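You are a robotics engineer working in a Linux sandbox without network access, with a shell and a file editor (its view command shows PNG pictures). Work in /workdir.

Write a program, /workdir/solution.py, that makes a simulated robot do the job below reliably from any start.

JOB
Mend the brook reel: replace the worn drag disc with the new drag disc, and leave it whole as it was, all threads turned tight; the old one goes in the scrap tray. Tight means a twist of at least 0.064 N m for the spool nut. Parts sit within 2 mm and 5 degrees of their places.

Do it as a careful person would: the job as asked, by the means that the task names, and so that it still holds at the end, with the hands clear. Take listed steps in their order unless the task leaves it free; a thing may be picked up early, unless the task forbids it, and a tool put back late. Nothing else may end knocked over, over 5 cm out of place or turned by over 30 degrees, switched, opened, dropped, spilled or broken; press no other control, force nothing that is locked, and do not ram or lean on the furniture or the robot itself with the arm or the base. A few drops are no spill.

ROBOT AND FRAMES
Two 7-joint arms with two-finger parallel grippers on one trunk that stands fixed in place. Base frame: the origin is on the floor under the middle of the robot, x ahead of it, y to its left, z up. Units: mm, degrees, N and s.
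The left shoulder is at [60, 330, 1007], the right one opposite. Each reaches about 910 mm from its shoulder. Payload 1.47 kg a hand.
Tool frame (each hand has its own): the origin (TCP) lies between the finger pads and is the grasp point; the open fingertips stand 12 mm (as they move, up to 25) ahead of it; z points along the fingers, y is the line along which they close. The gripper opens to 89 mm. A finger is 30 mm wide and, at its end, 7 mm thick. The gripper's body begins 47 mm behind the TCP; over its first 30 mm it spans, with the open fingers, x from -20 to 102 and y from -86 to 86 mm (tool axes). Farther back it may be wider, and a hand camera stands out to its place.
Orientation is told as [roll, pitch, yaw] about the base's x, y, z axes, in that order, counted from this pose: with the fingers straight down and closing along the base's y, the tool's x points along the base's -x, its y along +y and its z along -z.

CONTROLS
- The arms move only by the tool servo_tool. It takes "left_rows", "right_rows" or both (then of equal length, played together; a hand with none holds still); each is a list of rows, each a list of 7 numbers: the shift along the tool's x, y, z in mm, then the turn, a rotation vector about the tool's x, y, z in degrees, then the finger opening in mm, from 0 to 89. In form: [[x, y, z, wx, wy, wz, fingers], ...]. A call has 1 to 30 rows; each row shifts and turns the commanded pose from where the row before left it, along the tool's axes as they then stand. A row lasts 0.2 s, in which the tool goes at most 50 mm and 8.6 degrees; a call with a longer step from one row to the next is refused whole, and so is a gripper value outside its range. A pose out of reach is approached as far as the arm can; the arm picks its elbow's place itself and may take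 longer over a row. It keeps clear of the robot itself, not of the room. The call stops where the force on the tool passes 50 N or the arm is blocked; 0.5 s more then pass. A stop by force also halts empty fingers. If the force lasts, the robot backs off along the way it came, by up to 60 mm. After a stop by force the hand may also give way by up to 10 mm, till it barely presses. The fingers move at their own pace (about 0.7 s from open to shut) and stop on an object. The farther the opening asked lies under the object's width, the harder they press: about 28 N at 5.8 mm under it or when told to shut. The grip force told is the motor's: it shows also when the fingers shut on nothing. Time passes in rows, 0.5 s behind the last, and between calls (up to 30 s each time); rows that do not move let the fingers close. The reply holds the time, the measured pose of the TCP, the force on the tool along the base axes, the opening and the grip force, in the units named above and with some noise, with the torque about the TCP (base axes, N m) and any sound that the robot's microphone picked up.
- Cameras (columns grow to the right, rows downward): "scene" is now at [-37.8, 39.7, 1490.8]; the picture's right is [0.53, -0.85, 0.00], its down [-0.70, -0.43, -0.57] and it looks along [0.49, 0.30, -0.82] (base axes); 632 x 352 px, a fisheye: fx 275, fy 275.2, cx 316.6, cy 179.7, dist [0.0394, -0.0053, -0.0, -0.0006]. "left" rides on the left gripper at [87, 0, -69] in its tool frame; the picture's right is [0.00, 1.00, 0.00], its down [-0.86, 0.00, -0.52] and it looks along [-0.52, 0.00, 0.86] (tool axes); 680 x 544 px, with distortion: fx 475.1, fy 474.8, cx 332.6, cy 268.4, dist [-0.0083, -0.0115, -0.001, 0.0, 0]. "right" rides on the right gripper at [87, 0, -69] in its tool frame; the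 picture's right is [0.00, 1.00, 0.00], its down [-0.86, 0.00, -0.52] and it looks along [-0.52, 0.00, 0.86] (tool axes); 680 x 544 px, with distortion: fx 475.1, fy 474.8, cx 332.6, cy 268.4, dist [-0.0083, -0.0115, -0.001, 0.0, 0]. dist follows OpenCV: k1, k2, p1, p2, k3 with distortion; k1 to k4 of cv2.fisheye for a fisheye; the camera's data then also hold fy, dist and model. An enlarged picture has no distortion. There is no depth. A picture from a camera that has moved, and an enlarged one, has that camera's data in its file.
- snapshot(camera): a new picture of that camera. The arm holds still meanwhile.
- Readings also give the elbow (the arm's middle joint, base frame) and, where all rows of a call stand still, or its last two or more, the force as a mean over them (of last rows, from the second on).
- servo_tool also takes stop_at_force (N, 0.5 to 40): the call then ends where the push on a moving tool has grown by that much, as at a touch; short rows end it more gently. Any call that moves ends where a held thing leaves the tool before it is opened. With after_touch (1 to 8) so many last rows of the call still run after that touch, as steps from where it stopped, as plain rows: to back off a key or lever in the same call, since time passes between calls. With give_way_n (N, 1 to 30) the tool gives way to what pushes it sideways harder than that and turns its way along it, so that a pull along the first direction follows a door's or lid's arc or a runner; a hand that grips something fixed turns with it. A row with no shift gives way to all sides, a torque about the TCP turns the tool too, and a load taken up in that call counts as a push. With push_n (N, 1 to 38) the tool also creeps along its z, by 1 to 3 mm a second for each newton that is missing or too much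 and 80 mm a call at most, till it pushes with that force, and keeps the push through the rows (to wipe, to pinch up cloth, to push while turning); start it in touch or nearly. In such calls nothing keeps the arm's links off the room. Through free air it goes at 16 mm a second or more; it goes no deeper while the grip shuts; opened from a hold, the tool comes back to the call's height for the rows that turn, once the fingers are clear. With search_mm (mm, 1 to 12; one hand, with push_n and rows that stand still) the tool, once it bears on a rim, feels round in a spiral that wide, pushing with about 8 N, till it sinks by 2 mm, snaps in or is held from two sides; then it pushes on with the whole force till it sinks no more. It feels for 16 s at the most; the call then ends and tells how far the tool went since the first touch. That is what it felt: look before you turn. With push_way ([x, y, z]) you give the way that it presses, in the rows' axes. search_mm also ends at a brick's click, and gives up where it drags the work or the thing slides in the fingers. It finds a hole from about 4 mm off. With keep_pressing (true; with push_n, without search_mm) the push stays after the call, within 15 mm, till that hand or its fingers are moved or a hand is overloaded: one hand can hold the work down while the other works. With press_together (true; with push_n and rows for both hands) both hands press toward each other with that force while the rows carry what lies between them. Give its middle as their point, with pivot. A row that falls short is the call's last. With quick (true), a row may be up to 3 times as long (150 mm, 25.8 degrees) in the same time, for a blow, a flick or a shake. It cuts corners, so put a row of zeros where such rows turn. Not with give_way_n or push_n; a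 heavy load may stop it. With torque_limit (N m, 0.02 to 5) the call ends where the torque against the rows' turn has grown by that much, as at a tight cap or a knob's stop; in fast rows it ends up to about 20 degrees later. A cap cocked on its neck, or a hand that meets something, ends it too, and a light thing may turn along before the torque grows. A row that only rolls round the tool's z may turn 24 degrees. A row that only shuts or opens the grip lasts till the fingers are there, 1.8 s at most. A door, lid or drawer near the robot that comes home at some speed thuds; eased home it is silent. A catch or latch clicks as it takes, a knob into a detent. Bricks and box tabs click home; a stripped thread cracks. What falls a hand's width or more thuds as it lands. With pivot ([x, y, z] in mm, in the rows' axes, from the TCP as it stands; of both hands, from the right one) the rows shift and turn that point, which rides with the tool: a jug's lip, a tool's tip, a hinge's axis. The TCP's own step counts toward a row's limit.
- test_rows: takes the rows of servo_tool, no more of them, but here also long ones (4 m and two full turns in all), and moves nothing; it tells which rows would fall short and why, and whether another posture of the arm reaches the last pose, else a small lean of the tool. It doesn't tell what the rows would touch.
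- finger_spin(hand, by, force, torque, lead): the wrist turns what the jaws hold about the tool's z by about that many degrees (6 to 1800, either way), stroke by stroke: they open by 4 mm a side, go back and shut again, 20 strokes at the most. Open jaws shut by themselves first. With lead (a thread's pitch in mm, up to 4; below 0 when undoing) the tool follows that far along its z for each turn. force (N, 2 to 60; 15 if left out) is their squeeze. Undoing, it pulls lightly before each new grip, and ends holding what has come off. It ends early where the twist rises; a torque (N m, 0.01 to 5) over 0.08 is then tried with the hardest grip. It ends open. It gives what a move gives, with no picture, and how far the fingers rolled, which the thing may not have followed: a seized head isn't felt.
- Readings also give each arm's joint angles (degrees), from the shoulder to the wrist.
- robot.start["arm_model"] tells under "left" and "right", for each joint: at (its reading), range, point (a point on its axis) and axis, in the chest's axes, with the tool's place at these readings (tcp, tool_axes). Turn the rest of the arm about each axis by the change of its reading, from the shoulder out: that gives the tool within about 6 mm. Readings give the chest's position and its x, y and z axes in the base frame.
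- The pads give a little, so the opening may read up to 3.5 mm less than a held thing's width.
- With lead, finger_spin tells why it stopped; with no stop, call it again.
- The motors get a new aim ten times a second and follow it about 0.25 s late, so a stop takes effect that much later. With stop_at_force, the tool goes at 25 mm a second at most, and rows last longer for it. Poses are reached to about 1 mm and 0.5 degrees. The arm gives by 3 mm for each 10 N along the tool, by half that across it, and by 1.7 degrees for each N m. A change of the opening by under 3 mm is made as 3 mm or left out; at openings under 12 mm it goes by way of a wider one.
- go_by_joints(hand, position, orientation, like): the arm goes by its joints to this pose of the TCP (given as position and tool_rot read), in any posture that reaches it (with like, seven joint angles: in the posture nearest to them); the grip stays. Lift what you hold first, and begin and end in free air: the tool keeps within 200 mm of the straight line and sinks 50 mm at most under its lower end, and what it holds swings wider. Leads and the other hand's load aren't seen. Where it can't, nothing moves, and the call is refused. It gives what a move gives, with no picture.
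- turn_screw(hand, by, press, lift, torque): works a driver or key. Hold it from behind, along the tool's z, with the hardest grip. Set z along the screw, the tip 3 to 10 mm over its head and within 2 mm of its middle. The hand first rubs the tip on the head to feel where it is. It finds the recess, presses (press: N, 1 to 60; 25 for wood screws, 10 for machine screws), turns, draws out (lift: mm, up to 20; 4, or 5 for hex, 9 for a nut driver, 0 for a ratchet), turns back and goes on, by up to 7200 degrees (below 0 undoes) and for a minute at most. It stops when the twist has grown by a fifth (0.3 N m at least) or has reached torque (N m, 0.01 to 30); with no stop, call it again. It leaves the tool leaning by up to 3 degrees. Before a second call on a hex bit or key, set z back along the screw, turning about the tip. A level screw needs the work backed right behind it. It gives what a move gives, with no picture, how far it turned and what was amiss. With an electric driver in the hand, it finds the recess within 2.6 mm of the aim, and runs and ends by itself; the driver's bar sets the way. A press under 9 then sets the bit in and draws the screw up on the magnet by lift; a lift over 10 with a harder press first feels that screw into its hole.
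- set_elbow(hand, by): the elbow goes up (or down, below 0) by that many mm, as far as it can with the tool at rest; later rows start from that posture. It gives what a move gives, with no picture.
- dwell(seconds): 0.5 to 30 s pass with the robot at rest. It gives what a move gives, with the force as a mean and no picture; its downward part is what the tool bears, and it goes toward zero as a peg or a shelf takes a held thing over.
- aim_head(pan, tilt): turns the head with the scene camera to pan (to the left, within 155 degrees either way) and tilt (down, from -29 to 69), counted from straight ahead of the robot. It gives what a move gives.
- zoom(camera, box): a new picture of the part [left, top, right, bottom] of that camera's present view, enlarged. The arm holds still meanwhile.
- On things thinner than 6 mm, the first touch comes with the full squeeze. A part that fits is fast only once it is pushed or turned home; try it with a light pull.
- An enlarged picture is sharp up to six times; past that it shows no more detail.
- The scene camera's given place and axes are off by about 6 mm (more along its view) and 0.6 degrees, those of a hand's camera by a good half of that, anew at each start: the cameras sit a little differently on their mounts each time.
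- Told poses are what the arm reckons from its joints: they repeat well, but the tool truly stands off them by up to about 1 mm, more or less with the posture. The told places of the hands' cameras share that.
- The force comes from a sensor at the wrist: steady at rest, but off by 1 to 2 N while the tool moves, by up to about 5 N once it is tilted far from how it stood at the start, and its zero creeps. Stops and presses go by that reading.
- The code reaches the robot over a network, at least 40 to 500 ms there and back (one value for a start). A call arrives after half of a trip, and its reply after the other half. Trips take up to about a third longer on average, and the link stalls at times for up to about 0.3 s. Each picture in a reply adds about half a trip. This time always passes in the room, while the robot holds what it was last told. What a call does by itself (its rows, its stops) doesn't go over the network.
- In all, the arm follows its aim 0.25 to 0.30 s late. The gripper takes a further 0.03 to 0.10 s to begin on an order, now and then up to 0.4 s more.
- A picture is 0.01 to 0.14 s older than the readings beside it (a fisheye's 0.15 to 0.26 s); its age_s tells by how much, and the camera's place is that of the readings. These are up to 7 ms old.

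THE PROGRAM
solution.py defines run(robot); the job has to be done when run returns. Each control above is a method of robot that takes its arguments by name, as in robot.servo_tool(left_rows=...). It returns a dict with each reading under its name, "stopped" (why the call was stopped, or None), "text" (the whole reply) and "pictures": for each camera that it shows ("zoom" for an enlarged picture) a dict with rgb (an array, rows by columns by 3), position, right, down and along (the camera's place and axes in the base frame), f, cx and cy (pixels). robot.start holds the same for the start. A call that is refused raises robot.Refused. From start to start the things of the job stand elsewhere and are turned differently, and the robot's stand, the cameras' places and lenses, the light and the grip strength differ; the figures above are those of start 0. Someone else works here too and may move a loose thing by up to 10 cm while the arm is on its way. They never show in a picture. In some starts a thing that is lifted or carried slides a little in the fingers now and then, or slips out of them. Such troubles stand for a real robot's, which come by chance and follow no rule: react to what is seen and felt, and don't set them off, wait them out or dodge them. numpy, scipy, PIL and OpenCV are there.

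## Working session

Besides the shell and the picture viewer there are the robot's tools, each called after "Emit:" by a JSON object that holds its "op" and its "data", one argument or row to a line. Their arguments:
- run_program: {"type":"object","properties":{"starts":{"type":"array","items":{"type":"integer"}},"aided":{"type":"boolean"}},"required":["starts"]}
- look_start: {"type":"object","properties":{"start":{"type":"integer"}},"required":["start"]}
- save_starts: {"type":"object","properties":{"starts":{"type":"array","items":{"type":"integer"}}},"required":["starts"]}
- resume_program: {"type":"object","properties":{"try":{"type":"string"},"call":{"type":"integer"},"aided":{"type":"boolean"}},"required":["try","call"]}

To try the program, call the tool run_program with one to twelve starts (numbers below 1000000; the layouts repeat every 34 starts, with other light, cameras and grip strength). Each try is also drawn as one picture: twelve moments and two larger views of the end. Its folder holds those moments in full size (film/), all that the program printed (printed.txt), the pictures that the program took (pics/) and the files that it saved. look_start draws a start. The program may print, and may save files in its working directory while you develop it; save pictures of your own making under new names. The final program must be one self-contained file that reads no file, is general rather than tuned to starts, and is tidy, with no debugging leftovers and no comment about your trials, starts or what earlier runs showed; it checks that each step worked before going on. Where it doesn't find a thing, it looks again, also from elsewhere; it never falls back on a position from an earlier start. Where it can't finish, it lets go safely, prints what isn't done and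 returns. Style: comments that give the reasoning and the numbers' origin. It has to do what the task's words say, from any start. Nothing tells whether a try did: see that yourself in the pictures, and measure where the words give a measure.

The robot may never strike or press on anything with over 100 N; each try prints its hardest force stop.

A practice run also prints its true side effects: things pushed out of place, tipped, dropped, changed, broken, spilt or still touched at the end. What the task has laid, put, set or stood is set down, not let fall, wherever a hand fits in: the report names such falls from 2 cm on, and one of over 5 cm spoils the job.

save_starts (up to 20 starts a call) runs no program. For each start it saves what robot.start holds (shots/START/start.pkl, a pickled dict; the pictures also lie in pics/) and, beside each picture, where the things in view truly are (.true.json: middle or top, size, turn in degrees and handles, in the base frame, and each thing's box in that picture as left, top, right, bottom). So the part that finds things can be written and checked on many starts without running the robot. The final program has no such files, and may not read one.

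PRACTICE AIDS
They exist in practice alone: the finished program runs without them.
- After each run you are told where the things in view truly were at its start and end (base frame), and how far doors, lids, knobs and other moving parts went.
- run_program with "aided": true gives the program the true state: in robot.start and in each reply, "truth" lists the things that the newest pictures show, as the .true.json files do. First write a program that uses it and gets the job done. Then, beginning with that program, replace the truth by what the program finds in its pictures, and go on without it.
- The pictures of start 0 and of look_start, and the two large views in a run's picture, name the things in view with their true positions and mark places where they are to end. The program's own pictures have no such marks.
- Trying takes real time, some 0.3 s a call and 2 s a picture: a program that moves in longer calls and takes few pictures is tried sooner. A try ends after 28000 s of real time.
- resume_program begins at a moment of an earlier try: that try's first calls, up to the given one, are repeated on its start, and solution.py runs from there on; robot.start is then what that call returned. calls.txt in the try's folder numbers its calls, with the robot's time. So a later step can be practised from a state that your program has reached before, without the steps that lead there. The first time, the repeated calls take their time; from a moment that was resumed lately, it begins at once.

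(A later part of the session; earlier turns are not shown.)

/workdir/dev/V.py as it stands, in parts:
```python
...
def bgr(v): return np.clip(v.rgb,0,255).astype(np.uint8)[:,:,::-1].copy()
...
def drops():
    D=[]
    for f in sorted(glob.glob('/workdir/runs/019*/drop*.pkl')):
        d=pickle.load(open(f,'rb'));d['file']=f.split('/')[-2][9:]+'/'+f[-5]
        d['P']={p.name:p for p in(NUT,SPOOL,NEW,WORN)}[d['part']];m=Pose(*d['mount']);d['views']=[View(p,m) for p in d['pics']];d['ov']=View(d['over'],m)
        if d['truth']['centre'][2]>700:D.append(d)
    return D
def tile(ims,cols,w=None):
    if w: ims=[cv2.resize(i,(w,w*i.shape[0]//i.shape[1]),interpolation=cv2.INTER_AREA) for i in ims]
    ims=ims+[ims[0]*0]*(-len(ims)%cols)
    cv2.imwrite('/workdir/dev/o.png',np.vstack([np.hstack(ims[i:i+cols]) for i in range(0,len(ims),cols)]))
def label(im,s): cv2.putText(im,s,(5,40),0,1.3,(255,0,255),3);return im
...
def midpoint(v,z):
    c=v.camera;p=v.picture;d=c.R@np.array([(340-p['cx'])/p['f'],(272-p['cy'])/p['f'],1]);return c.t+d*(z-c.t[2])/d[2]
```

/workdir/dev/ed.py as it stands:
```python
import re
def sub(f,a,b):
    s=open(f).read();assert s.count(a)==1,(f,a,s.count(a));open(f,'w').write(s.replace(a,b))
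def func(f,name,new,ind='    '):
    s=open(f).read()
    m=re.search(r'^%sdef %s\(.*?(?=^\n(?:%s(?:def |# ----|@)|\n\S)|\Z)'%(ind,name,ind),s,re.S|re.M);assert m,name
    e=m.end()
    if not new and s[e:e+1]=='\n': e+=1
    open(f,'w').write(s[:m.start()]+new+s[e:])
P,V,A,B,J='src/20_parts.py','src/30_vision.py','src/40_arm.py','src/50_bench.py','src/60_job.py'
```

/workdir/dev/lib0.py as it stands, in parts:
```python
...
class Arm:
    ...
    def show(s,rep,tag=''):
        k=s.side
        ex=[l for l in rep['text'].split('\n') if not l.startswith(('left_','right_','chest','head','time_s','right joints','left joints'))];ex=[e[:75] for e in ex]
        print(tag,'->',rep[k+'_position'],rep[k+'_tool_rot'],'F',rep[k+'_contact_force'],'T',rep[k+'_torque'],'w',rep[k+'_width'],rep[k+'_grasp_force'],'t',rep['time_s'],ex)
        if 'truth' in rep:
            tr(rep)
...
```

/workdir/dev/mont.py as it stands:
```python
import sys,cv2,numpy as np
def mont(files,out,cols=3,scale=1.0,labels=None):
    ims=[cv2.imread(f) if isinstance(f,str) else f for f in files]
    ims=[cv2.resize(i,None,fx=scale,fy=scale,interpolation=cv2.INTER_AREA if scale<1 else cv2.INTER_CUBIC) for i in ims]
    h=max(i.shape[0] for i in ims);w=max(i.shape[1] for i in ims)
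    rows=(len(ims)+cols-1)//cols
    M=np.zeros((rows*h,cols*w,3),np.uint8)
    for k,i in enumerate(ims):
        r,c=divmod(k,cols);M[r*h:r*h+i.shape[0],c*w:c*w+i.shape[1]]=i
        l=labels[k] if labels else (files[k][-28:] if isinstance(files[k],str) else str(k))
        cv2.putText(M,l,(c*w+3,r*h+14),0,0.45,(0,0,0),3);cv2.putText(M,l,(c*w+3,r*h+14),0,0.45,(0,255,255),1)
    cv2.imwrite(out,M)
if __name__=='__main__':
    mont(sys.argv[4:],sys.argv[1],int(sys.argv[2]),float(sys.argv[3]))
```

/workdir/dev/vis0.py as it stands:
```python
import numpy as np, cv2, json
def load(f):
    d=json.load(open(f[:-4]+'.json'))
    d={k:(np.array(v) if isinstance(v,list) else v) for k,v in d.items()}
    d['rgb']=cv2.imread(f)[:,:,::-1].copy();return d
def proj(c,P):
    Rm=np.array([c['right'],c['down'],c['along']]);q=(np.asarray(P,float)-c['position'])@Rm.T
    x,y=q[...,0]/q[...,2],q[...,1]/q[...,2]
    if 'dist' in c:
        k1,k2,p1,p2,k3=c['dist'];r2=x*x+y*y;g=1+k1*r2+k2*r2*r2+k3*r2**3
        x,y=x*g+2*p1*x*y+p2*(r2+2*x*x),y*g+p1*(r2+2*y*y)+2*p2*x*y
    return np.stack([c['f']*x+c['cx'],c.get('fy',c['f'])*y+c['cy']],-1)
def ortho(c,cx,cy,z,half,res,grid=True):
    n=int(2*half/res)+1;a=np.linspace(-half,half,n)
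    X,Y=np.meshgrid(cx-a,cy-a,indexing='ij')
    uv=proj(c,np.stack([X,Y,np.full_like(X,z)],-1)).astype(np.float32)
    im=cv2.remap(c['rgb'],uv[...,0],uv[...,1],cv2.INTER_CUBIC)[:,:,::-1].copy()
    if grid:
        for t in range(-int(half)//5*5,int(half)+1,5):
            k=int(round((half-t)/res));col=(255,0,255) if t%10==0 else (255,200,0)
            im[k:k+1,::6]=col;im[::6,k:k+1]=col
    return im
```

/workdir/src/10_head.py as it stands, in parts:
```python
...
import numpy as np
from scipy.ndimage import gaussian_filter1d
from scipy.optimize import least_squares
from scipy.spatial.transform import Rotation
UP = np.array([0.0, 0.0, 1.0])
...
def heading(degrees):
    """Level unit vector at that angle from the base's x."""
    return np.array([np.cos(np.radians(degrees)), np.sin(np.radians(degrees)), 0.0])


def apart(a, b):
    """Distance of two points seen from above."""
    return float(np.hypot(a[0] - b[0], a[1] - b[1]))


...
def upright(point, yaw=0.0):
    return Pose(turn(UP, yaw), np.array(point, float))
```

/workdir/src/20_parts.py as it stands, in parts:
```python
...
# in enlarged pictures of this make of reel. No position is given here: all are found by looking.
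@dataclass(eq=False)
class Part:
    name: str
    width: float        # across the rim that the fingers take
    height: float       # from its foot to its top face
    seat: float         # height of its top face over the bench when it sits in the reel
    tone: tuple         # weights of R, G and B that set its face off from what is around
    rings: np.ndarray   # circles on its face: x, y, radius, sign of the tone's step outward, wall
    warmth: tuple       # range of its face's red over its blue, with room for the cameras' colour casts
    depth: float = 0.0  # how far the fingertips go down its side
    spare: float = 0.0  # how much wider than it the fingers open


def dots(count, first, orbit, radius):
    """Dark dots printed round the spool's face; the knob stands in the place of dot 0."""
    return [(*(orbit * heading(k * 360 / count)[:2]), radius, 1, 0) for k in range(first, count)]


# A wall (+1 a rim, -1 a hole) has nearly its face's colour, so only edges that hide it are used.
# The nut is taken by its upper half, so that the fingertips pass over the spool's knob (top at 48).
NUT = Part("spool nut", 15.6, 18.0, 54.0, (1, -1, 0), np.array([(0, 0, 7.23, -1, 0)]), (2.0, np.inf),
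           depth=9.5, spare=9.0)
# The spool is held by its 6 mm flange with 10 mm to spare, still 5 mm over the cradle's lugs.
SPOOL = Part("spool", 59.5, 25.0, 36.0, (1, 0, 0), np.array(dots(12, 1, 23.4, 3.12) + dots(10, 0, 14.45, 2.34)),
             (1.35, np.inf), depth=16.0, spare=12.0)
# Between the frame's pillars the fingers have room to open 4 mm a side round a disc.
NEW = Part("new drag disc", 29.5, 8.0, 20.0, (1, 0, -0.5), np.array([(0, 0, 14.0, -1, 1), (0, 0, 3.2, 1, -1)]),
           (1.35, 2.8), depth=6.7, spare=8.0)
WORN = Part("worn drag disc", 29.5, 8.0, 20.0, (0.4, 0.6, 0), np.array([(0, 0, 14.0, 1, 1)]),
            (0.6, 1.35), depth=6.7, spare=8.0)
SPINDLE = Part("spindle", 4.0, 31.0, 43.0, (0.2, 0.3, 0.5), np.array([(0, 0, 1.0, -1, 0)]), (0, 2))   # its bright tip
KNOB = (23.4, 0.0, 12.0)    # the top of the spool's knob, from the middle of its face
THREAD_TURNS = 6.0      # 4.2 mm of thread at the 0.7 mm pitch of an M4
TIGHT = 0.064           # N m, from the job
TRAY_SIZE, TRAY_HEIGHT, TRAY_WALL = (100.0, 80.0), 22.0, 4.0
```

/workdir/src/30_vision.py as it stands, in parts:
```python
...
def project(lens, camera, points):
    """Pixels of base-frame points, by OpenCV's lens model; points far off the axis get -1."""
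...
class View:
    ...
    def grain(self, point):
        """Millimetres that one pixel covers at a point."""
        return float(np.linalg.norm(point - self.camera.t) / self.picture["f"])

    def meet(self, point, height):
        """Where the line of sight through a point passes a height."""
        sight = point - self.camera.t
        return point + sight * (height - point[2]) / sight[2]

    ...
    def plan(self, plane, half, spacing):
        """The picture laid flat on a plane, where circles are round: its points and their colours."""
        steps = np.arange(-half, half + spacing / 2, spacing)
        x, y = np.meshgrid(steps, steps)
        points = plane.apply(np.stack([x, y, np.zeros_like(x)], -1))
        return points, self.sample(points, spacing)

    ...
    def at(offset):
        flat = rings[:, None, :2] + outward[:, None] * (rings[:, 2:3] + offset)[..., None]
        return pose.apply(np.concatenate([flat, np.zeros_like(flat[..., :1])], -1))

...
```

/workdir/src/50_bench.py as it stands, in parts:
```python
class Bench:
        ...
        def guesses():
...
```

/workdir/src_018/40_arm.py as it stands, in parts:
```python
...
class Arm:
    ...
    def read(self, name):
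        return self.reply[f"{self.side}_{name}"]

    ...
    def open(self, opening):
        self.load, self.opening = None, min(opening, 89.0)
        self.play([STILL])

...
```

```bash
cd /workdir/dev && cat > t34.py <<'E'
from V import *
D=drops();ims=[]
for i,d in enumerate(D):
    t=d['truth'];ims.append(label(bgr(d['views'][0])[:544],'%d %s %d'%(i,d['part'][:5],t['tilt'])))
tile(ims,7,200);print(D[0]['truth'])
E
python3 t34.py
```

```text
{'name': 'spool nut', 'centre': [582.0, -61.0, 738.0], 'size': [16.0, 16.0, 18.0], 'yaw': -48.0, 'tilt': 90, 'foot_top_z': [727.0, 749.0]}
```

View /workdir/dev/o.png

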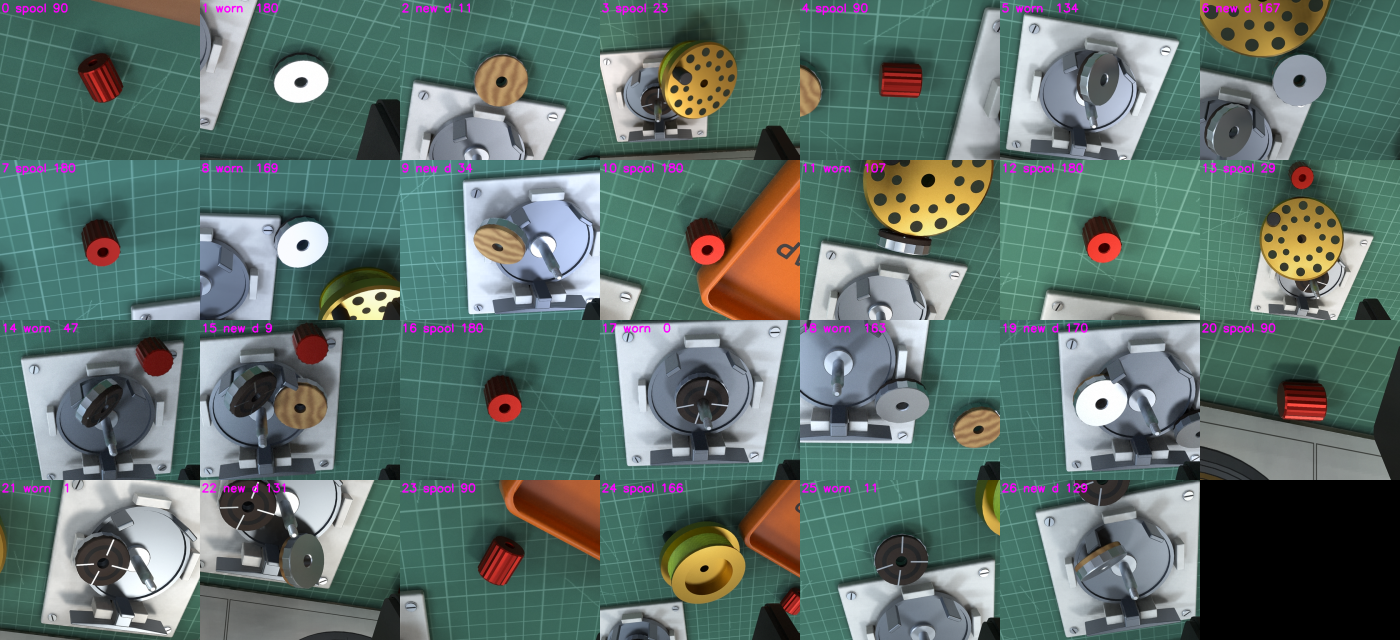

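```bash
cd /workdir && cat > src/35_tumbled.py <<'E'


# ---- A part that has slipped may lie in any attitude. It is then found by its outline, as a drum.

def drum_edges(part, middles, axes, eye):
    """Points on the edges of drums (hypothesis, point, xyz), the directions along the edges, and which show."""
    middles, axes = middles[:, None], axes[:, None]
    sight = middles - eye
    across = np.cross(axes, sight + 1e-6)
    across /= np.linalg.norm(across, axis=-1, keepdims=True)
    angles = np.radians(np.arange(5, 360, 10))[:, None]
    toward = np.cross(axes, across)         # square to the axis, on the eye's side
    outward = np.cos(angles) * across + np.sin(angles) * toward
    round_it = np.cos(angles) * toward - np.sin(angles) * across
    edges = []
    for end, radius, hole in ((1, part.width / 2, part.holes[0]), (-1, part.back / 2, part.holes[1])):
        centre, near = middles + axes * end * part.height / 2, end * np.sum(axes * sight, -1) < 0
        edges.append((centre + outward * radius, round_it, near | (angles.T < np.pi)))
        edges.append((centre + outward[:, ::4] * hole, round_it[:, ::4], near & np.full(9, hole > 0)))
    for side in (-1, 1):
        along = part.height / 2 - np.arange(1, part.rim, part.width / 12)[:, None]
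        points = middles + axes * along + across * side * part.width / 2
        edges.append((points, np.broadcast_to(axes, points.shape), np.ones(points.shape[:2], bool)))
    return [np.concatenate(column, axis=1) for column in zip(*edges)]


def edge_map(rgb, blur):
    """Edges of any colour and sign as complex numbers: twice their direction, and a strength of up to 1."""
    down, across = np.nan_to_num(np.gradient(cv2.GaussianBlur(rgb, (0, 0), blur), axis=(0, 1)))
    doubled = np.sum((down - 1j * across) ** 2, axis=-1)
    return (doubled / (np.abs(doubled) + 60 / blur ** 2)).astype(np.complex64)


def doubled_direction(vectors):
    flat = vectors[..., 0] + 1j * vectors[..., 1]
    return flat ** 2 / (np.abs(flat) ** 2 + 1e-9)


def spot_drum(views, part, point, half, heights, count):
    """The likeliest middles and axes of a part within half of a point, with its middle at one of the heights."""
    spacing = max(part.width / 30, 0.8, views[0].grain(point))
    plans = [[view.plan(upright((*point[:2], z)), half + part.width / 2, spacing) for view in views] for z in heights]
    grid = plans[0][0][0]
    size = (fft.next_fast_len(len(grid)),) * 2
    spectra = fft.fft2([[edge_map(rgb, 1.0) for _, rgb in row] for row in plans], size)
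    # 300 axes on a golden spiral lie some 12 degrees apart.
    axes = np.array([np.sqrt(1 - z * z) * heading(137.5 * k) + z * UP for k, z in enumerate(np.linspace(-1, 1, 300))])
    middle = np.array([*point[:2], np.mean(heights)])
    stencils = []
    for view in views:
        points, along, shown = drum_edges(part, np.tile(middle, (len(axes), 1)), axes, view.camera.t)
        points, ahead = view.meet(points, middle[2]), view.meet(points + 0.1 * along, middle[2])
        cells = np.rint((points - middle)[..., 1::-1] / spacing).astype(int) % size[0]
        stencils.append((cells, doubled_direction(ahead - points) * shown / shown.sum(1, keepdims=True)))
    best, choice = np.full((len(heights), *size), -np.inf), np.zeros((len(heights), *size), int)
    for k in range(len(axes)):
        kernels = np.zeros((len(views), *size), np.complex64)
        for kernel, (cells, weights) in zip(kernels, stencils):
            np.add.at(kernel, tuple(cells[k].T), weights[k])
        score = fft.ifft2(np.sum(spectra * fft.fft2(kernels).conj(), axis=1)).real
        choice[score > best] = k
        best = np.maximum(best, score)
    margin = int(part.width / 2 / spacing)
    best = best[:, margin:len(grid) - margin, margin:len(grid) - margin]
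    peaks = np.argwhere(best == maximum_filter(best, size=(3, 5, 5)))
    peaks = peaks[np.argsort(-best[tuple(peaks.T)])[:count]] + (0, margin, margin)
    return [(np.array([*grid[row, column, :2], heights[level]]), axes[choice[level, row, column]])
            for level, row, column in peaks]


def fit_drum(views, part, guesses):
    """Refine each guess by random steps that shrink. Returns (score, middle, axis), the best first."""
    maps = [edge_map(view.rgb, max(0.35 / view.grain(guesses[0][0]), 1.0)) for view in views]
    random = np.random.default_rng(0)

    def scores(middles, axes):
        total = 0.0
        for view, edges in zip(views, maps):
            points, along, shown = drum_edges(part, middles, axes, view.camera.t)
            pixels, ahead = (project(view.picture, view.camera, at) for at in (points, points + along))
            found = cv2.remap(edges.view(np.float32).reshape(*edges.shape, 2), pixels, None, cv2.INTER_LINEAR)
            match = (found.view(np.complex64)[..., 0] * doubled_direction(ahead - pixels).conj()).real
            total += np.sum(match * shown, axis=1) / shown.sum(1)
        return total / len(views)

    results = []
    for middle, axis in guesses:
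        for spread in (1.2, 1.0, 0.7, 0.5, 0.35, 0.25):
            middles = middle + spread * random.normal(size=(120, 3))
            axes = axis + spread * random.normal(size=(120, 3)) * 3 / part.width
            axes /= np.linalg.norm(axes, axis=1, keepdims=True)
            score = scores(middles, axes)
            top = np.argsort(-score)[:8]
            middle, axis = middles[top].mean(0), axes[top].mean(0) / np.linalg.norm(axes[top].mean(0))
        results.append((float(score[top].mean()), middle, axis))
    return sorted(results, key=lambda result: -result[0])
E
python3 - <<'E'
exec(open('dev/ed.py').read())
sub('src/10_head.py','from scipy.ndimage import gaussian_filter1d\n','from scipy import fft\nfrom scipy.ndimage import gaussian_filter1d, maximum_filter\n')
sub(V,'''        """Where the line of sight through a point passes a height."""
        sight = point - self.camera.t
        return point + sight * (height - point[2]) / sight[2]''','''        """Where the lines of sight through points pass a height."""
        sight = points - self.camera.t
        return points + sight * (height - points[..., 2:]) / sight[..., 2:]''')
sub(V,'def meet(self, point, height)','def meet(self, points, height)')
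s=open(P).read()
i=s.index('@dataclass(eq=False)');j=s.index('KNOB = ')
s=s[:i]+'''@dataclass(eq=False)
class Part:
    name: str
    width: float        # across the rim that the fingers take
    height: float       # from its back to its face
    seat: float         # height of its face over the bench when it sits in the reel
    tone: tuple         # weights of R, G and B that set its face off from what is around
    rings: np.ndarray   # circles on its face: x, y, radius, sign of the tone's step outward, wall
    warmth: tuple = (0.0, np.inf)   # range of its face's red over its blue, with room for colour casts
    rim: float = 0.0    # how far that rim reaches down from the face
    back: float = 0.0   # width of its other end
    holes: tuple = (3.2, 3.2)       # radius of the hole in its face and in its back
    depth: float = 0.0  # how far the fingertips go down its side
    spare: float = 0.0  # how much wider than it the fingers open


def dots(count, first, orbit, radius):
    """Dark dots printed round the spool's face; the knob stands in the place of dot 0."""
    return [(*(orbit * heading(k * 360 / count)[:2]), radius, 1, 0) for k in range(first, count)]


# A wall (+1 a rim, -1 a hole) has nearly its face's colour, so only edges that hide it are used.
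# The nut is taken by its upper half, so that the fingertips pass over the spool's knob (top at 48).
NUT = Part("spool nut", 15.6, 18.0, 54.0, (1, -1, 0), np.array([(0, 0, 7.23, -1, 0)]),
           warmth=(2.5, np.inf), rim=18.0, back=15.6, holes=(0.0, 2.1), depth=9.5, spare=9.0)
# The spool is held by its 6 mm flange with 10 mm to spare, still 5 mm over the cradle's lugs.
SPOOL = Part("spool", 59.5, 25.0, 36.0, (1, 0, 0), np.array(dots(12, 1, 23.4, 3.12) + dots(10, 0, 14.45, 2.34)),
             warmth=(1.35, np.inf), rim=6.0, back=50.0, depth=16.0, spare=12.0)
# Between the frame's pillars the fingers have room to open 4 mm a side round a disc.
NEW = Part("new drag disc", 29.5, 8.0, 20.0, (1, 0, -0.5), np.array([(0, 0, 14.0, -1, 1), (0, 0, 3.2, 1, -1)]),
           warmth=(1.35, 2.8), rim=8.0, back=29.5, depth=6.7, spare=8.0)
WORN = Part("worn drag disc", 29.5, 8.0, 20.0, (0.4, 0.6, 0), np.array([(0, 0, 14.0, 1, 1)]),
            warmth=(0.6, 1.35), rim=8.0, back=29.5, depth=6.7, spare=8.0)
SPINDLE = Part("spindle", 4.0, 31.0, 43.0, (0.2, 0.3, 0.5), np.array([(0, 0, 1.0, -1, 0)]))   # its bright tip
'''+s[j:]
open(P,'w').write(s)
E
cat >> dev/V.py <<'E'
def drawdrum(v,part,m,a,im=None,col=(255,0,255)):
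    im=bgr(v) if im is None else im
    p,_,s=drum_edges(part,m[None],a[None],v.camera.t)
    for u in project(v.picture,v.camera,p[0][s[0]]): cv2.circle(im,(int(u[0]),int(u[1])),3,col,-1)
    return im
E
cat > dev/t35.py <<'E'
from V import *
from multiprocessing import Pool
D=drops();NV=[int(c) for c in sys.argv[1]]
def job(i):
    d=D[i];t=d['truth'];c=np.array(t['centre']);part=d['P'];rng=np.random.default_rng(i);t0=time.process_time()
    vs=[d['views'][k] for k in NV if k<len(d['views'])]
    g=spot_drum(vs,part,c+rng.uniform(-15,15,3),30,d['height']+np.arange(4,46,2.),12);t1=time.process_time()
    R=fit_drum(vs,part,g);s,m,a=R[0];other=[r[0] for r in R if np.linalg.norm(r[1]-m)>8]+[0]
    tilt=np.degrees(np.arccos(a[2]))
    return '%2d %-6s tilt %3d got %3d/%3d err %s score %.2f other %.2f  t %.1f %.1f'%(i,part.name[-6:],t['tilt'],tilt,180-tilt,np.round(m-c,0),s,other[0],t1-t0,time.process_time()-t1),label(drawdrum(vs[0],part,m,a)[:544],str(i))
R=Pool(8).map(job,range(len(D)));print('\n'.join(r[0] for r in R));tile([r[1] for r in R],7,200)
E
cd dev; nproc; time python3 t35.py 0123
```

```text
2
 0 ol nut tilt  90 got  89/ 90 err [-0.  0. -0.] score 0.67 other 0.28  t 1.2 0.7
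 1 g disc tilt 180 got   1/178 err [-0.  0. -0.] score 0.84 other 0.38  t 1.4 0.6
 2 g disc tilt  11 got 170/  9 err [-1. -0. -1.] score 0.67 other 0.33  t 1.3 0.6
 3 spool  tilt  23 got  25/154 err [ 1. -2. -4.] score 0.63 other 0.37  t 1.0 0.6
 4 ol nut tilt  90 got  90/ 89 err [-1. -0. -0.] score 0.68 other 0.28  t 1.3 0.7
 5 g disc tilt 134 got  23/156 err [-1. -0. -1.] score 0.40 other 0.34  t 1.2 0.6
 6 g disc tilt 167 got 168/ 11 err [-0. -1.  0.] score 0.70 other 0.35  t 1.4 0.6
 7 ol nut tilt 180 got   0/179 err [1. 0. 0.] score 0.86 other 0.33  t 1.3 0.6
 8 g disc tilt 169 got 166/ 13 err [0. 0. 0.] score 0.72 other 0.33  t 1.4 0.6
 9 g disc tilt  34 got 144/ 35 err [0. 1. 0.] score 0.74 other 0.34  t 1.3 0.5
10 ol nut tilt 180 got 178/  1 err [-1.  2.  1.] score 0.70 other 0.35  t 1.1 0.7
11 g disc tilt 107 got  71/108 err [-1.  2.  3.] score 0.51 other 0.37  t 1.2 0.5
12 ol nut tilt 180 got   0/179 err [-0.  0.  0.] score 0.88 other 0.32  t 1.4 0.7
13 spool  tilt  29 got  11/168 err [-1.  0. -6.] score 0.44 other 0.28  t 0.9 0.6
14 g disc tilt  47 got 138/ 41 err [ 1. -1.  0.] score 0.45 other 0.30  t 1.2 0.6
15 g disc tilt   9 got 170/  9 err [ 1. -1.  2.] score 0.64 other 0.35  t 1.2 0.5
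16 ol nut tilt 180 got   1/178 err [-0.  0.  0.] score 0.82 other 0.30  t 1.3 0.6
17 g disc tilt   0 got 176/  3 err [-0.  0. -0.] score 0.53 other 0.31  t 1.3 0.5
18 g disc tilt 163 got 161/ 18 err [-0.  0. -0.] score 0.72 other 0.37  t 1.2 0.5
19 g disc tilt 170 got  10/169 err [ 0. -0. -0.] score 0.59 other 0.37  t 1.3 0.5
20 ol nut tilt  90 got  90/ 89 err [-0.  0.  0.] score 0.48 other 0.28  t 1.2 0.6
21 g disc tilt   1 got 175/  4 err [-1.  0. -0.] score 0.65 other 0.34  t 1.2 0.5
22 g disc tilt 131 got 134/ 45 err [-1.  0.  0.] score 0.52 other 0.37  t 1.3 0.5
23 ol nut tilt  90 got  91/ 88 err [-1.  0.  1.] score 0.70 other 0.26  t 1.2 0.6
24 spool  tilt 166 got 169/ 10 err [0. 1. 8.] score 0.49 other 0.40  t 0.8 0.5
25 g disc tilt  11 got   6/173 err [-1.  0. -0.] score 0.54 other 0.33  t 1.1 0.5
26 g disc tilt 129 got 127/ 52 err [-0. -0.  1.] score 0.57 other 0.36  t 1.0 0.5
real	0m25.678s
user	0m47.710s
sys	0m1.875s
```

View /workdir/dev/o.png

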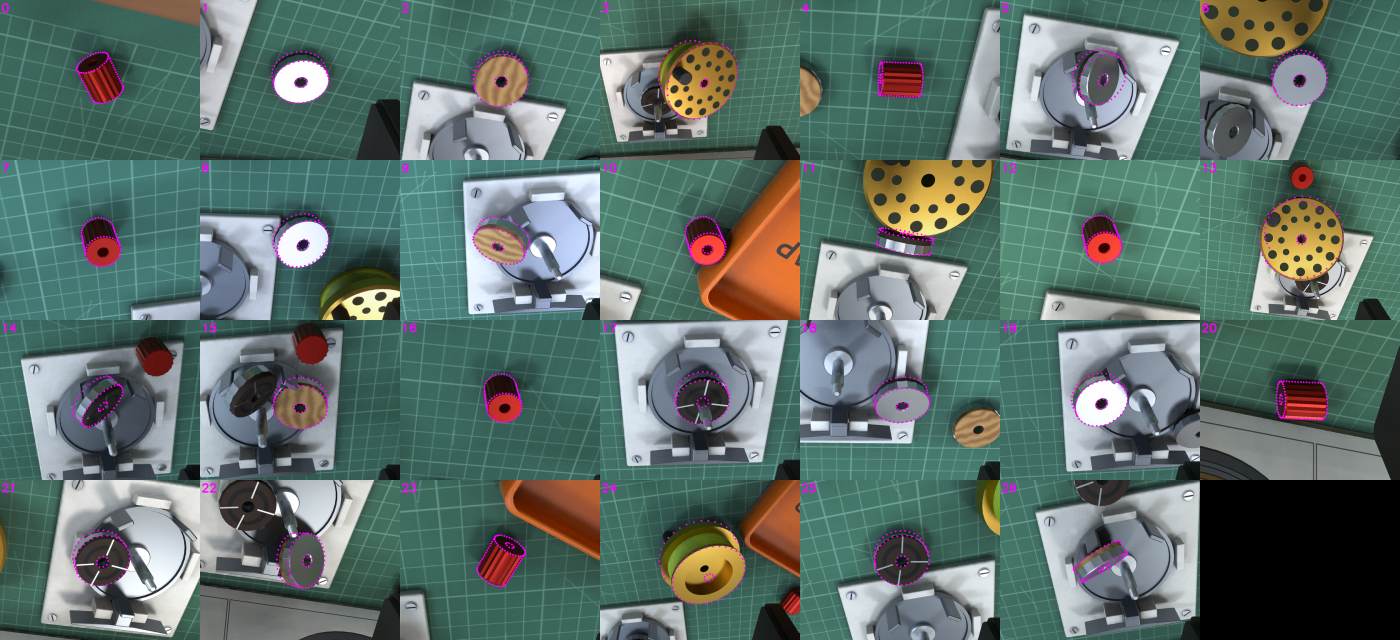

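```bash
cd /workdir && python3 - <<'E'
exec(open('dev/ed.py').read())
sub(P,'holes=(0.0, 2.1)','holes=(0.0, 2.6)')
sub(P,'back=50.0,','back=50.0, holes=(3.2, 15.5),')
E
cat > dev/t36.py <<'E'
from V import *
D=drops();ims=[]
for i in map(int,sys.argv[1:]):
    d=D[i];t=d['truth'];c=np.array(t['centre']);part=d['P'];vs=d['views']
    g=spot_drum(vs,part,c,30,d['height']+np.arange(4,46,2.),12)
    R=fit_drum(vs,part,g);s,m,a=R[0];print(i,t['tilt'],[(round(r[0],2),int(np.degrees(np.arccos(r[2][2]))),np.round(r[1]-c).tolist()) for r in R[:5]])
    for v in vs:
        u=project(v.picture,v.camera,m).astype(int);h=int(part.width*0.8/v.grain(m));im=cv2.copyMakeBorder(drawdrum(v,part,m,a),300,300,300,300,0)
        ims.append(cv2.resize(im[u[1]+300-h:u[1]+300+h,u[0]+300-h:u[0]+300+h],(300,300)))
tile(ims,4)
E
cd dev; python3 t36.py 5 13 24 7
```

```text
5 134 [(0.57, 48, [-0.0, -0.0, -0.0]), (0.57, 47, [-0.0, -0.0, -0.0]), (0.36, 71, [-18.0, -7.0, -20.0]), (0.3, 123, [7.0, -23.0, 9.0]), (0.27, 69, [-0.0, 19.0, -15.0])]
13 29 [(0.45, 11, [-1.0, -0.0, -6.0]), (0.3, 15, [1.0, -4.0, -18.0]), (0.24, 119, [22.0, 12.0, -15.0]), (0.23, 109, [25.0, 18.0, -14.0]), (0.21, 63, [20.0, -0.0, -12.0])]
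24 166 [(0.51, 169, [0.0, 1.0, 8.0]), (0.41, 4, [1.0, 1.0, -2.0]), (0.26, 49, [30.0, -31.0, -8.0]), (0.23, 49, [26.0, -26.0, -3.0]), (0.22, 50, [17.0, -18.0, 6.0])]
7 180 [(0.87, 0, [1.0, 0.0, 1.0]), (0.32, 33, [4.0, -3.0, 13.0]), (0.3, 59, [-5.0, -1.0, 10.0]), (0.29, 27, [3.0, 3.0, 15.0]), (0.28, 50, [-2.0, -4.0, 10.0])]
```

View /workdir/dev/o.png

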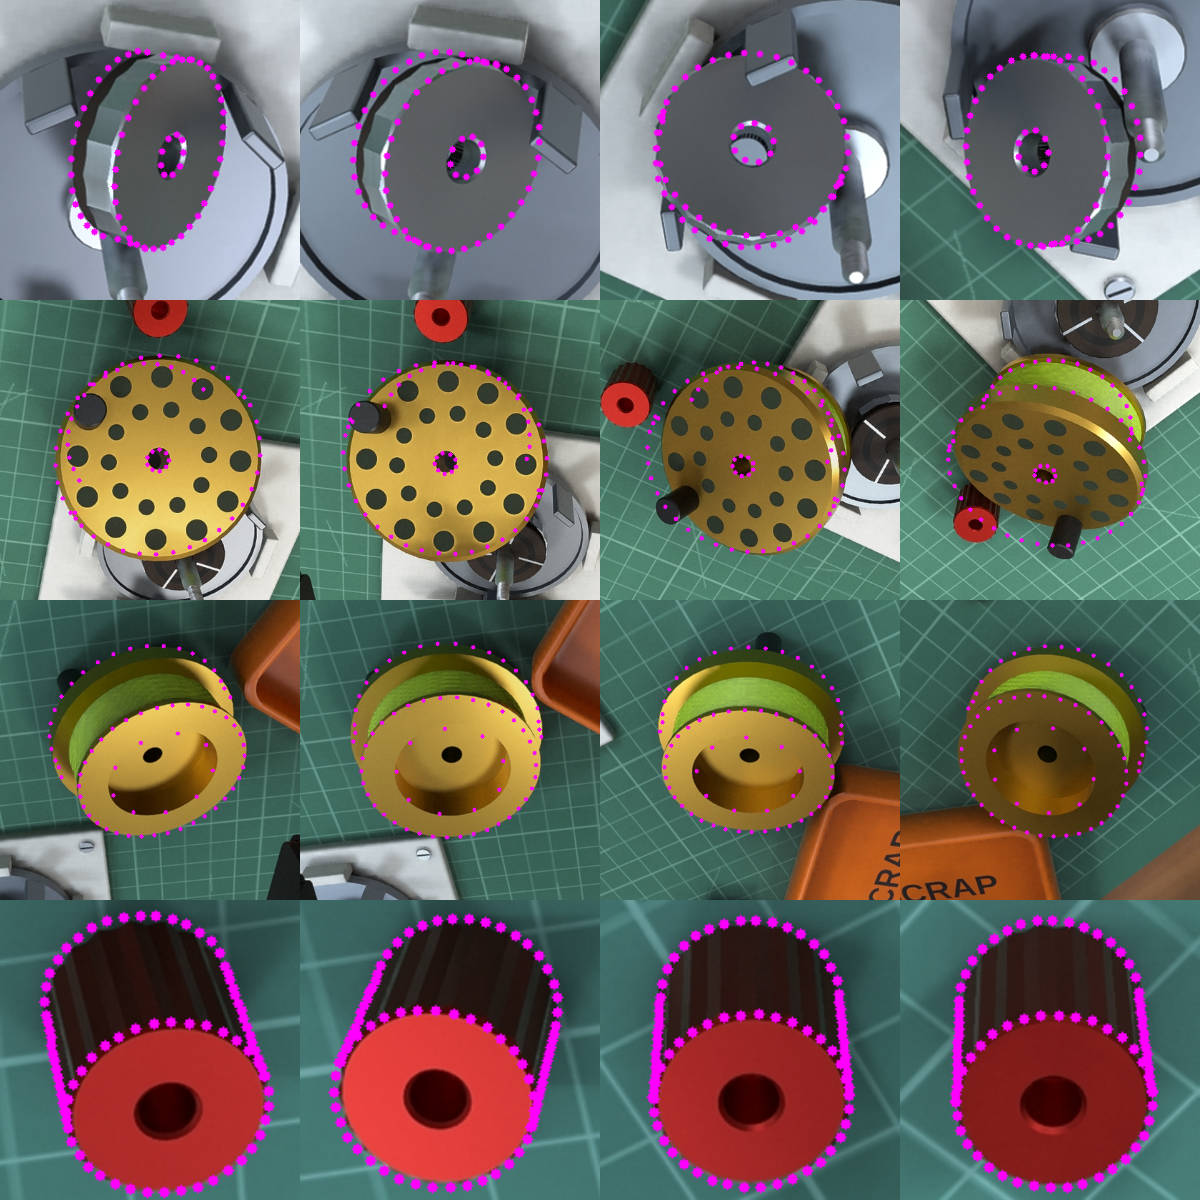

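```bash
cd /workdir && python3 - <<'E'
exec(open('dev/ed.py').read())
T='src/35_tumbled.py'
func(T,'drum_edges','''def drum_edges(part, middles, axes, eye):
    """Points on the edges of drums (hypothesis, point, xyz), the directions along the edges, and which show."""
    middles, axes = middles[:, None], axes[:, None]
    across = np.cross(axes, middles - eye + 1e-6)
    across /= np.linalg.norm(across, axis=-1, keepdims=True)
    toward = np.cross(axes, across)         # square to the axis, on the eye's side
    near_end = np.where(np.sum(axes * (eye - middles), -1) > 0, 0.0, part.height)
    edges = []
    for depth, radius, is_rim in part.circles:
        angles = np.radians(np.arange(5, 360, 10 if is_rim else 40))[:, None]
        points = middles + axes * (part.height / 2 - depth) + radius * (np.cos(angles) * across + np.sin(angles) * toward)
        shown = (near_end == depth) | ((angles.T < np.pi) & bool(is_rim))
        edges.append((points, np.cos(angles) * toward - np.sin(angles) * across, shown))
    depths = np.arange(1, part.rim, part.width / 12)[:, None]
    for side in (-1, 1):
        points = middles + axes * (part.height / 2 - depths) + across * side * part.width / 2
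        edges.append((points, np.broadcast_to(axes, points.shape), np.ones(points.shape[:2], bool)))
    return [np.concatenate(column, axis=1) for column in zip(*edges)]
''',ind='')
sub(P,'''    back: float = 0.0   # width of its other end
    holes: tuple = (3.2, 3.2)       # radius of the hole in its face and in its back
''','''    circles: tuple = ()     # its outline as a drum: depth under the face, radius, 1 for a rim or 0 for a hole
''')
sub(P,'back=15.6, holes=(0.0, 2.6),','circles=((0, 7.5, 1), (18, 7.5, 1)),')
sub(P,'back=50.0, holes=(3.2, 15.5),','\n             circles=((0, 28.5, 1), (0, 3.2, 0), (6, 29.5, 1), (25, 25, 1), (25, 15.5, 0)),')
sub(P,'(1.35, 2.8), rim=8.0, back=29.5,','(1.35, 2.8), rim=8.0, circles=DISC,')
sub(P,'(0.6, 1.35), rim=8.0, back=29.5,','(0.6, 1.35), rim=8.0, circles=DISC,')
sub(P,"# Between the frame's pillars","DISC = ((0, 14.1, 1), (0, 3.2, 0), (8, 14.7, 1), (8, 3.2, 0))     # a lining on a steel back\n# Between the frame's pillars")
E
cat > dev/t35.py <<'E'
from V import *
from multiprocessing import Pool
D=drops();NV=[int(c) for c in sys.argv[1]]
def job(i):
    d=D[i];t=d['truth'];c=np.array(t['centre']);part=d['P'];rng=np.random.default_rng(i);o=''
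    vs=[d['views'][k] for k in NV if k<len(d['views'])]
    for rep in range(3):
        g=spot_drum(vs,part,c+rng.uniform(-15,15,3),30,d['height']+np.arange(4,46,2.)+rng.uniform(-1,1),12)
        R=fit_drum(vs,part,g);s,m,a=R[0];other=[r[0] for r in R if np.linalg.norm(r[1]-m)>8]+[0]
        tilt=np.degrees(np.arccos(a[2]));e=min(abs(tilt-t['tilt']),abs(180-tilt-t['tilt']))
        if part is SPOOL:m=m+a*6
        o+=' | %2d %2.0f %.2f %.2f'%(e,np.linalg.norm(m-c),s,other[0])
    return '%2d %-4s %3d'%(i,part.name[-4:],t['tilt'])+o
print('\n'.join(Pool(2).map(job,range(len(D)))))
E
cd dev;  python3 t35.py 013
```

```text
 0  nut  90 |  0  0 0.70 0.31 |  0  0 0.70 0.26 |  0  0 0.70 0.29
 1 disc 180 |  1  0 0.82 0.31 |  2  1 0.85 0.29 |  1  1 0.85 0.34
 2 disc  11 |  1  1 0.73 0.39 |  1  1 0.73 0.40 |  1  1 0.73 0.40
 3 pool  23 |  1  1 0.63 0.40 |  2  1 0.62 0.31 |  0  2 0.66 0.34
 4  nut  90 |  1  1 0.70 0.33 |  0  1 0.70 0.39 |  0  1 0.70 0.29
 5 disc 134 |  2  1 0.62 0.47 |  0  1 0.57 0.42 |  2  1 0.62 0.47
 6 disc 167 |  0  1 0.72 0.40 |  0  1 0.71 0.36 |  1  1 0.71 0.41
 7  nut 180 |  1  1 0.89 0.33 |  0  1 0.89 0.31 |  1  1 0.89 0.34
 8 disc 169 |  2  1 0.78 0.39 |  2  1 0.73 0.45 |  1  1 0.78 0.37
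 9 disc  34 |  1  1 0.75 0.35 |  0  1 0.76 0.41 |  0  1 0.74 0.41
10  nut 180 |  1  2 0.74 0.39 |  0  2 0.73 0.37 |  0  3 0.75 0.35
11 disc 107 | 10  3 0.47 0.40 | 14  4 0.47 0.41 | 13  4 0.48 0.43
12  nut 180 |  0  1 0.89 0.39 |  1  1 0.90 0.35 |  0  0 0.90 0.38
13 pool  29 |  6  2 0.56 0.41 | 15  2 0.51 0.40 |  7  2 0.55 0.38
14 disc  47 |  5  1 0.47 0.31 |  5  1 0.48 0.31 |  0  2 0.48 0.33
15 disc   9 |  1  2 0.71 0.35 |  1  2 0.71 0.38 |  1  2 0.71 0.33
16  nut 180 |  1  0 0.85 0.37 |  1  0 0.85 0.36 |  1  0 0.85 0.36
17 disc   0 |  2  1 0.58 0.39 |  2  1 0.58 0.36 |  1  1 0.58 0.39
18 disc 163 |  1  0 0.72 0.47 |  1  0 0.75 0.48 |  1  0 0.75 0.49
19 disc 170 |  0  1 0.71 0.44 |  1  1 0.66 0.44 |  0  1 0.66 0.43
20  nut  90 |  1  1 0.45 0.28 |  0  1 0.51 0.26 |  0  1 0.51 0.29
21 disc   1 |  0  1 0.69 0.38 |  1  1 0.70 0.41 |  0  1 0.69 0.39
22 disc 131 |  1  1 0.64 0.55 |  1  2 0.58 0.38 |  0  1 0.64 0.38
23  nut  90 |  2  2 0.76 0.31 |  1  1 0.78 0.34 |  1  2 0.76 0.37
24 pool 166 |  2  3 0.50 0.36 |  3  3 0.50 0.33 |  3  3 0.50 0.35
25 disc  11 |  0  1 0.56 0.35 |  3  1 0.57 0.32 |  4  1 0.58 0.33
26 disc 129 |  0  1 0.63 0.38 |  0  1 0.62 0.31 |  0  1 0.63 0.42
```

```bash
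cd /workdir && python3 - <<'E'
exec(open('dev/ed.py').read())
T='src/35_tumbled.py'
sub(T,'''        for spread in (1.2, 1.0, 0.7, 0.5, 0.35, 0.25):
            middles = middle + spread * random.normal(size=(120, 3))
            axes = axis + spread * random.normal(size=(120, 3)) * 3 / part.width
''','''        for spread in (1.2, 1.2, 1.0, 0.8, 0.6, 0.4, 0.3, 0.2):
            middles = middle + spread * random.normal(size=(120, 3))
            axes = axis + spread * random.normal(size=(120, 3)) * 0.12
''')
E
cat > dev/t37.py <<'E'
from V import *
from multiprocessing import Pool
D=drops()
def job(i):
    d=D[i];t=d['truth'];c=np.array(t['centre']);part=d['P'];v=d['ov'];t0=time.process_time()
    mid=midpoint(v,738)
    g=spot_drum([v],part,mid,200,d['height']+np.array([8.,22]),25)
    def err(m):return apart(v.meet(m,c[2]),c)
    r0=[k for k,(m,a) in enumerate(g) if err(m)<9]
    R=fit_drum([v],part,g);r1=[k for k,r in enumerate(R) if err(r[1])<9]
    im=bgr(v)
    for k,r in enumerate(R[:6]):drawdrum(v,part,r[1],r[2],im,(255,0,255) if k==0 else (0,255,255))
    return '%2d %-4s %3d rank %s %s %s %.1fs'%(i,part.name[-4:],t['tilt'],r0[:1],r1[:1],np.array([r[0] for r in R[:4]]+[R[k][0] for k in r1[:1]]),time.process_time()-t0),label(im,str(i))
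R=Pool(2).map(job,range(len(D)));print('\n'.join(r[0] for r in R));tile([R[i][1] for i in(0,5,11,14,20,24)],3,460)
E
cd dev;  python3 t37.py
```

```text
 0  nut  90 rank [0] [2] [0.74 0.65 0.63 0.62 0.63] 2.5s
 1 disc 180 rank [0] [0] [0.88 0.82 0.81 0.79 0.88] 1.7s
 2 disc  11 rank [2] [1] [0.86 0.83 0.82 0.8  0.83] 1.7s
 3 pool  23 rank [0] [0] [0.74 0.69 0.68 0.61 0.74] 0.7s
 4  nut  90 rank [0] [0] [0.8  0.78 0.76 0.76 0.8 ] 2.5s
 5 disc 134 rank [] [] [0.83 0.83 0.82 0.81] 1.7s
 6 disc 167 rank [0] [0] [0.86 0.81 0.81 0.8  0.86] 1.7s
 7  nut 180 rank [0] [0] [0.93 0.92 0.91 0.8  0.93] 2.2s
 8 disc 169 rank [3] [0] [0.85 0.81 0.78 0.78 0.85] 1.5s
 9 disc  34 rank [8] [20] [0.88 0.82 0.8  0.79 0.74] 1.5s
10  nut 180 rank [0] [0] [0.91 0.88 0.87 0.73 0.91] 2.0s
11 disc 107 rank [0] [0] [0.86 0.85 0.84 0.84 0.86] 1.4s
12  nut 180 rank [0] [0] [0.93 0.93 0.9  0.77 0.93] 2.1s
13 pool  29 rank [3] [0] [0.73 0.72 0.7  0.69 0.73] 0.7s
14 disc  47 rank [] [] [0.81 0.74 0.73 0.73] 1.5s
15 disc   9 rank [] [] [0.74 0.73 0.73 0.73] 1.5s
16  nut 180 rank [0] [0] [0.92 0.92 0.9  0.68 0.92] 2.1s
17 disc   0 rank [] [] [0.82 0.81 0.8  0.79] 1.5s
18 disc 163 rank [] [] [0.8  0.78 0.78 0.78] 1.5s
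19 disc 170 rank [] [] [0.82 0.8  0.78 0.77] 1.4s
20  nut  90 rank [1] [0] [0.72 0.71 0.71 0.7  0.72] 2.2s
21 disc   1 rank [] [] [0.85 0.84 0.84 0.84] 1.5s
22 disc 131 rank [] [] [0.85 0.85 0.84 0.84] 1.5s
23  nut  90 rank [0] [3] [0.72 0.72 0.71 0.69 0.69] 2.0s
24 pool 166 rank [0] [2] [0.7  0.69 0.68 0.67 0.68] 0.7s
25 disc  11 rank [] [] [0.77 0.76 0.76 0.76] 1.4s
26 disc 129 rank [] [] [0.77 0.77 0.76 0.76] 1.4s
```

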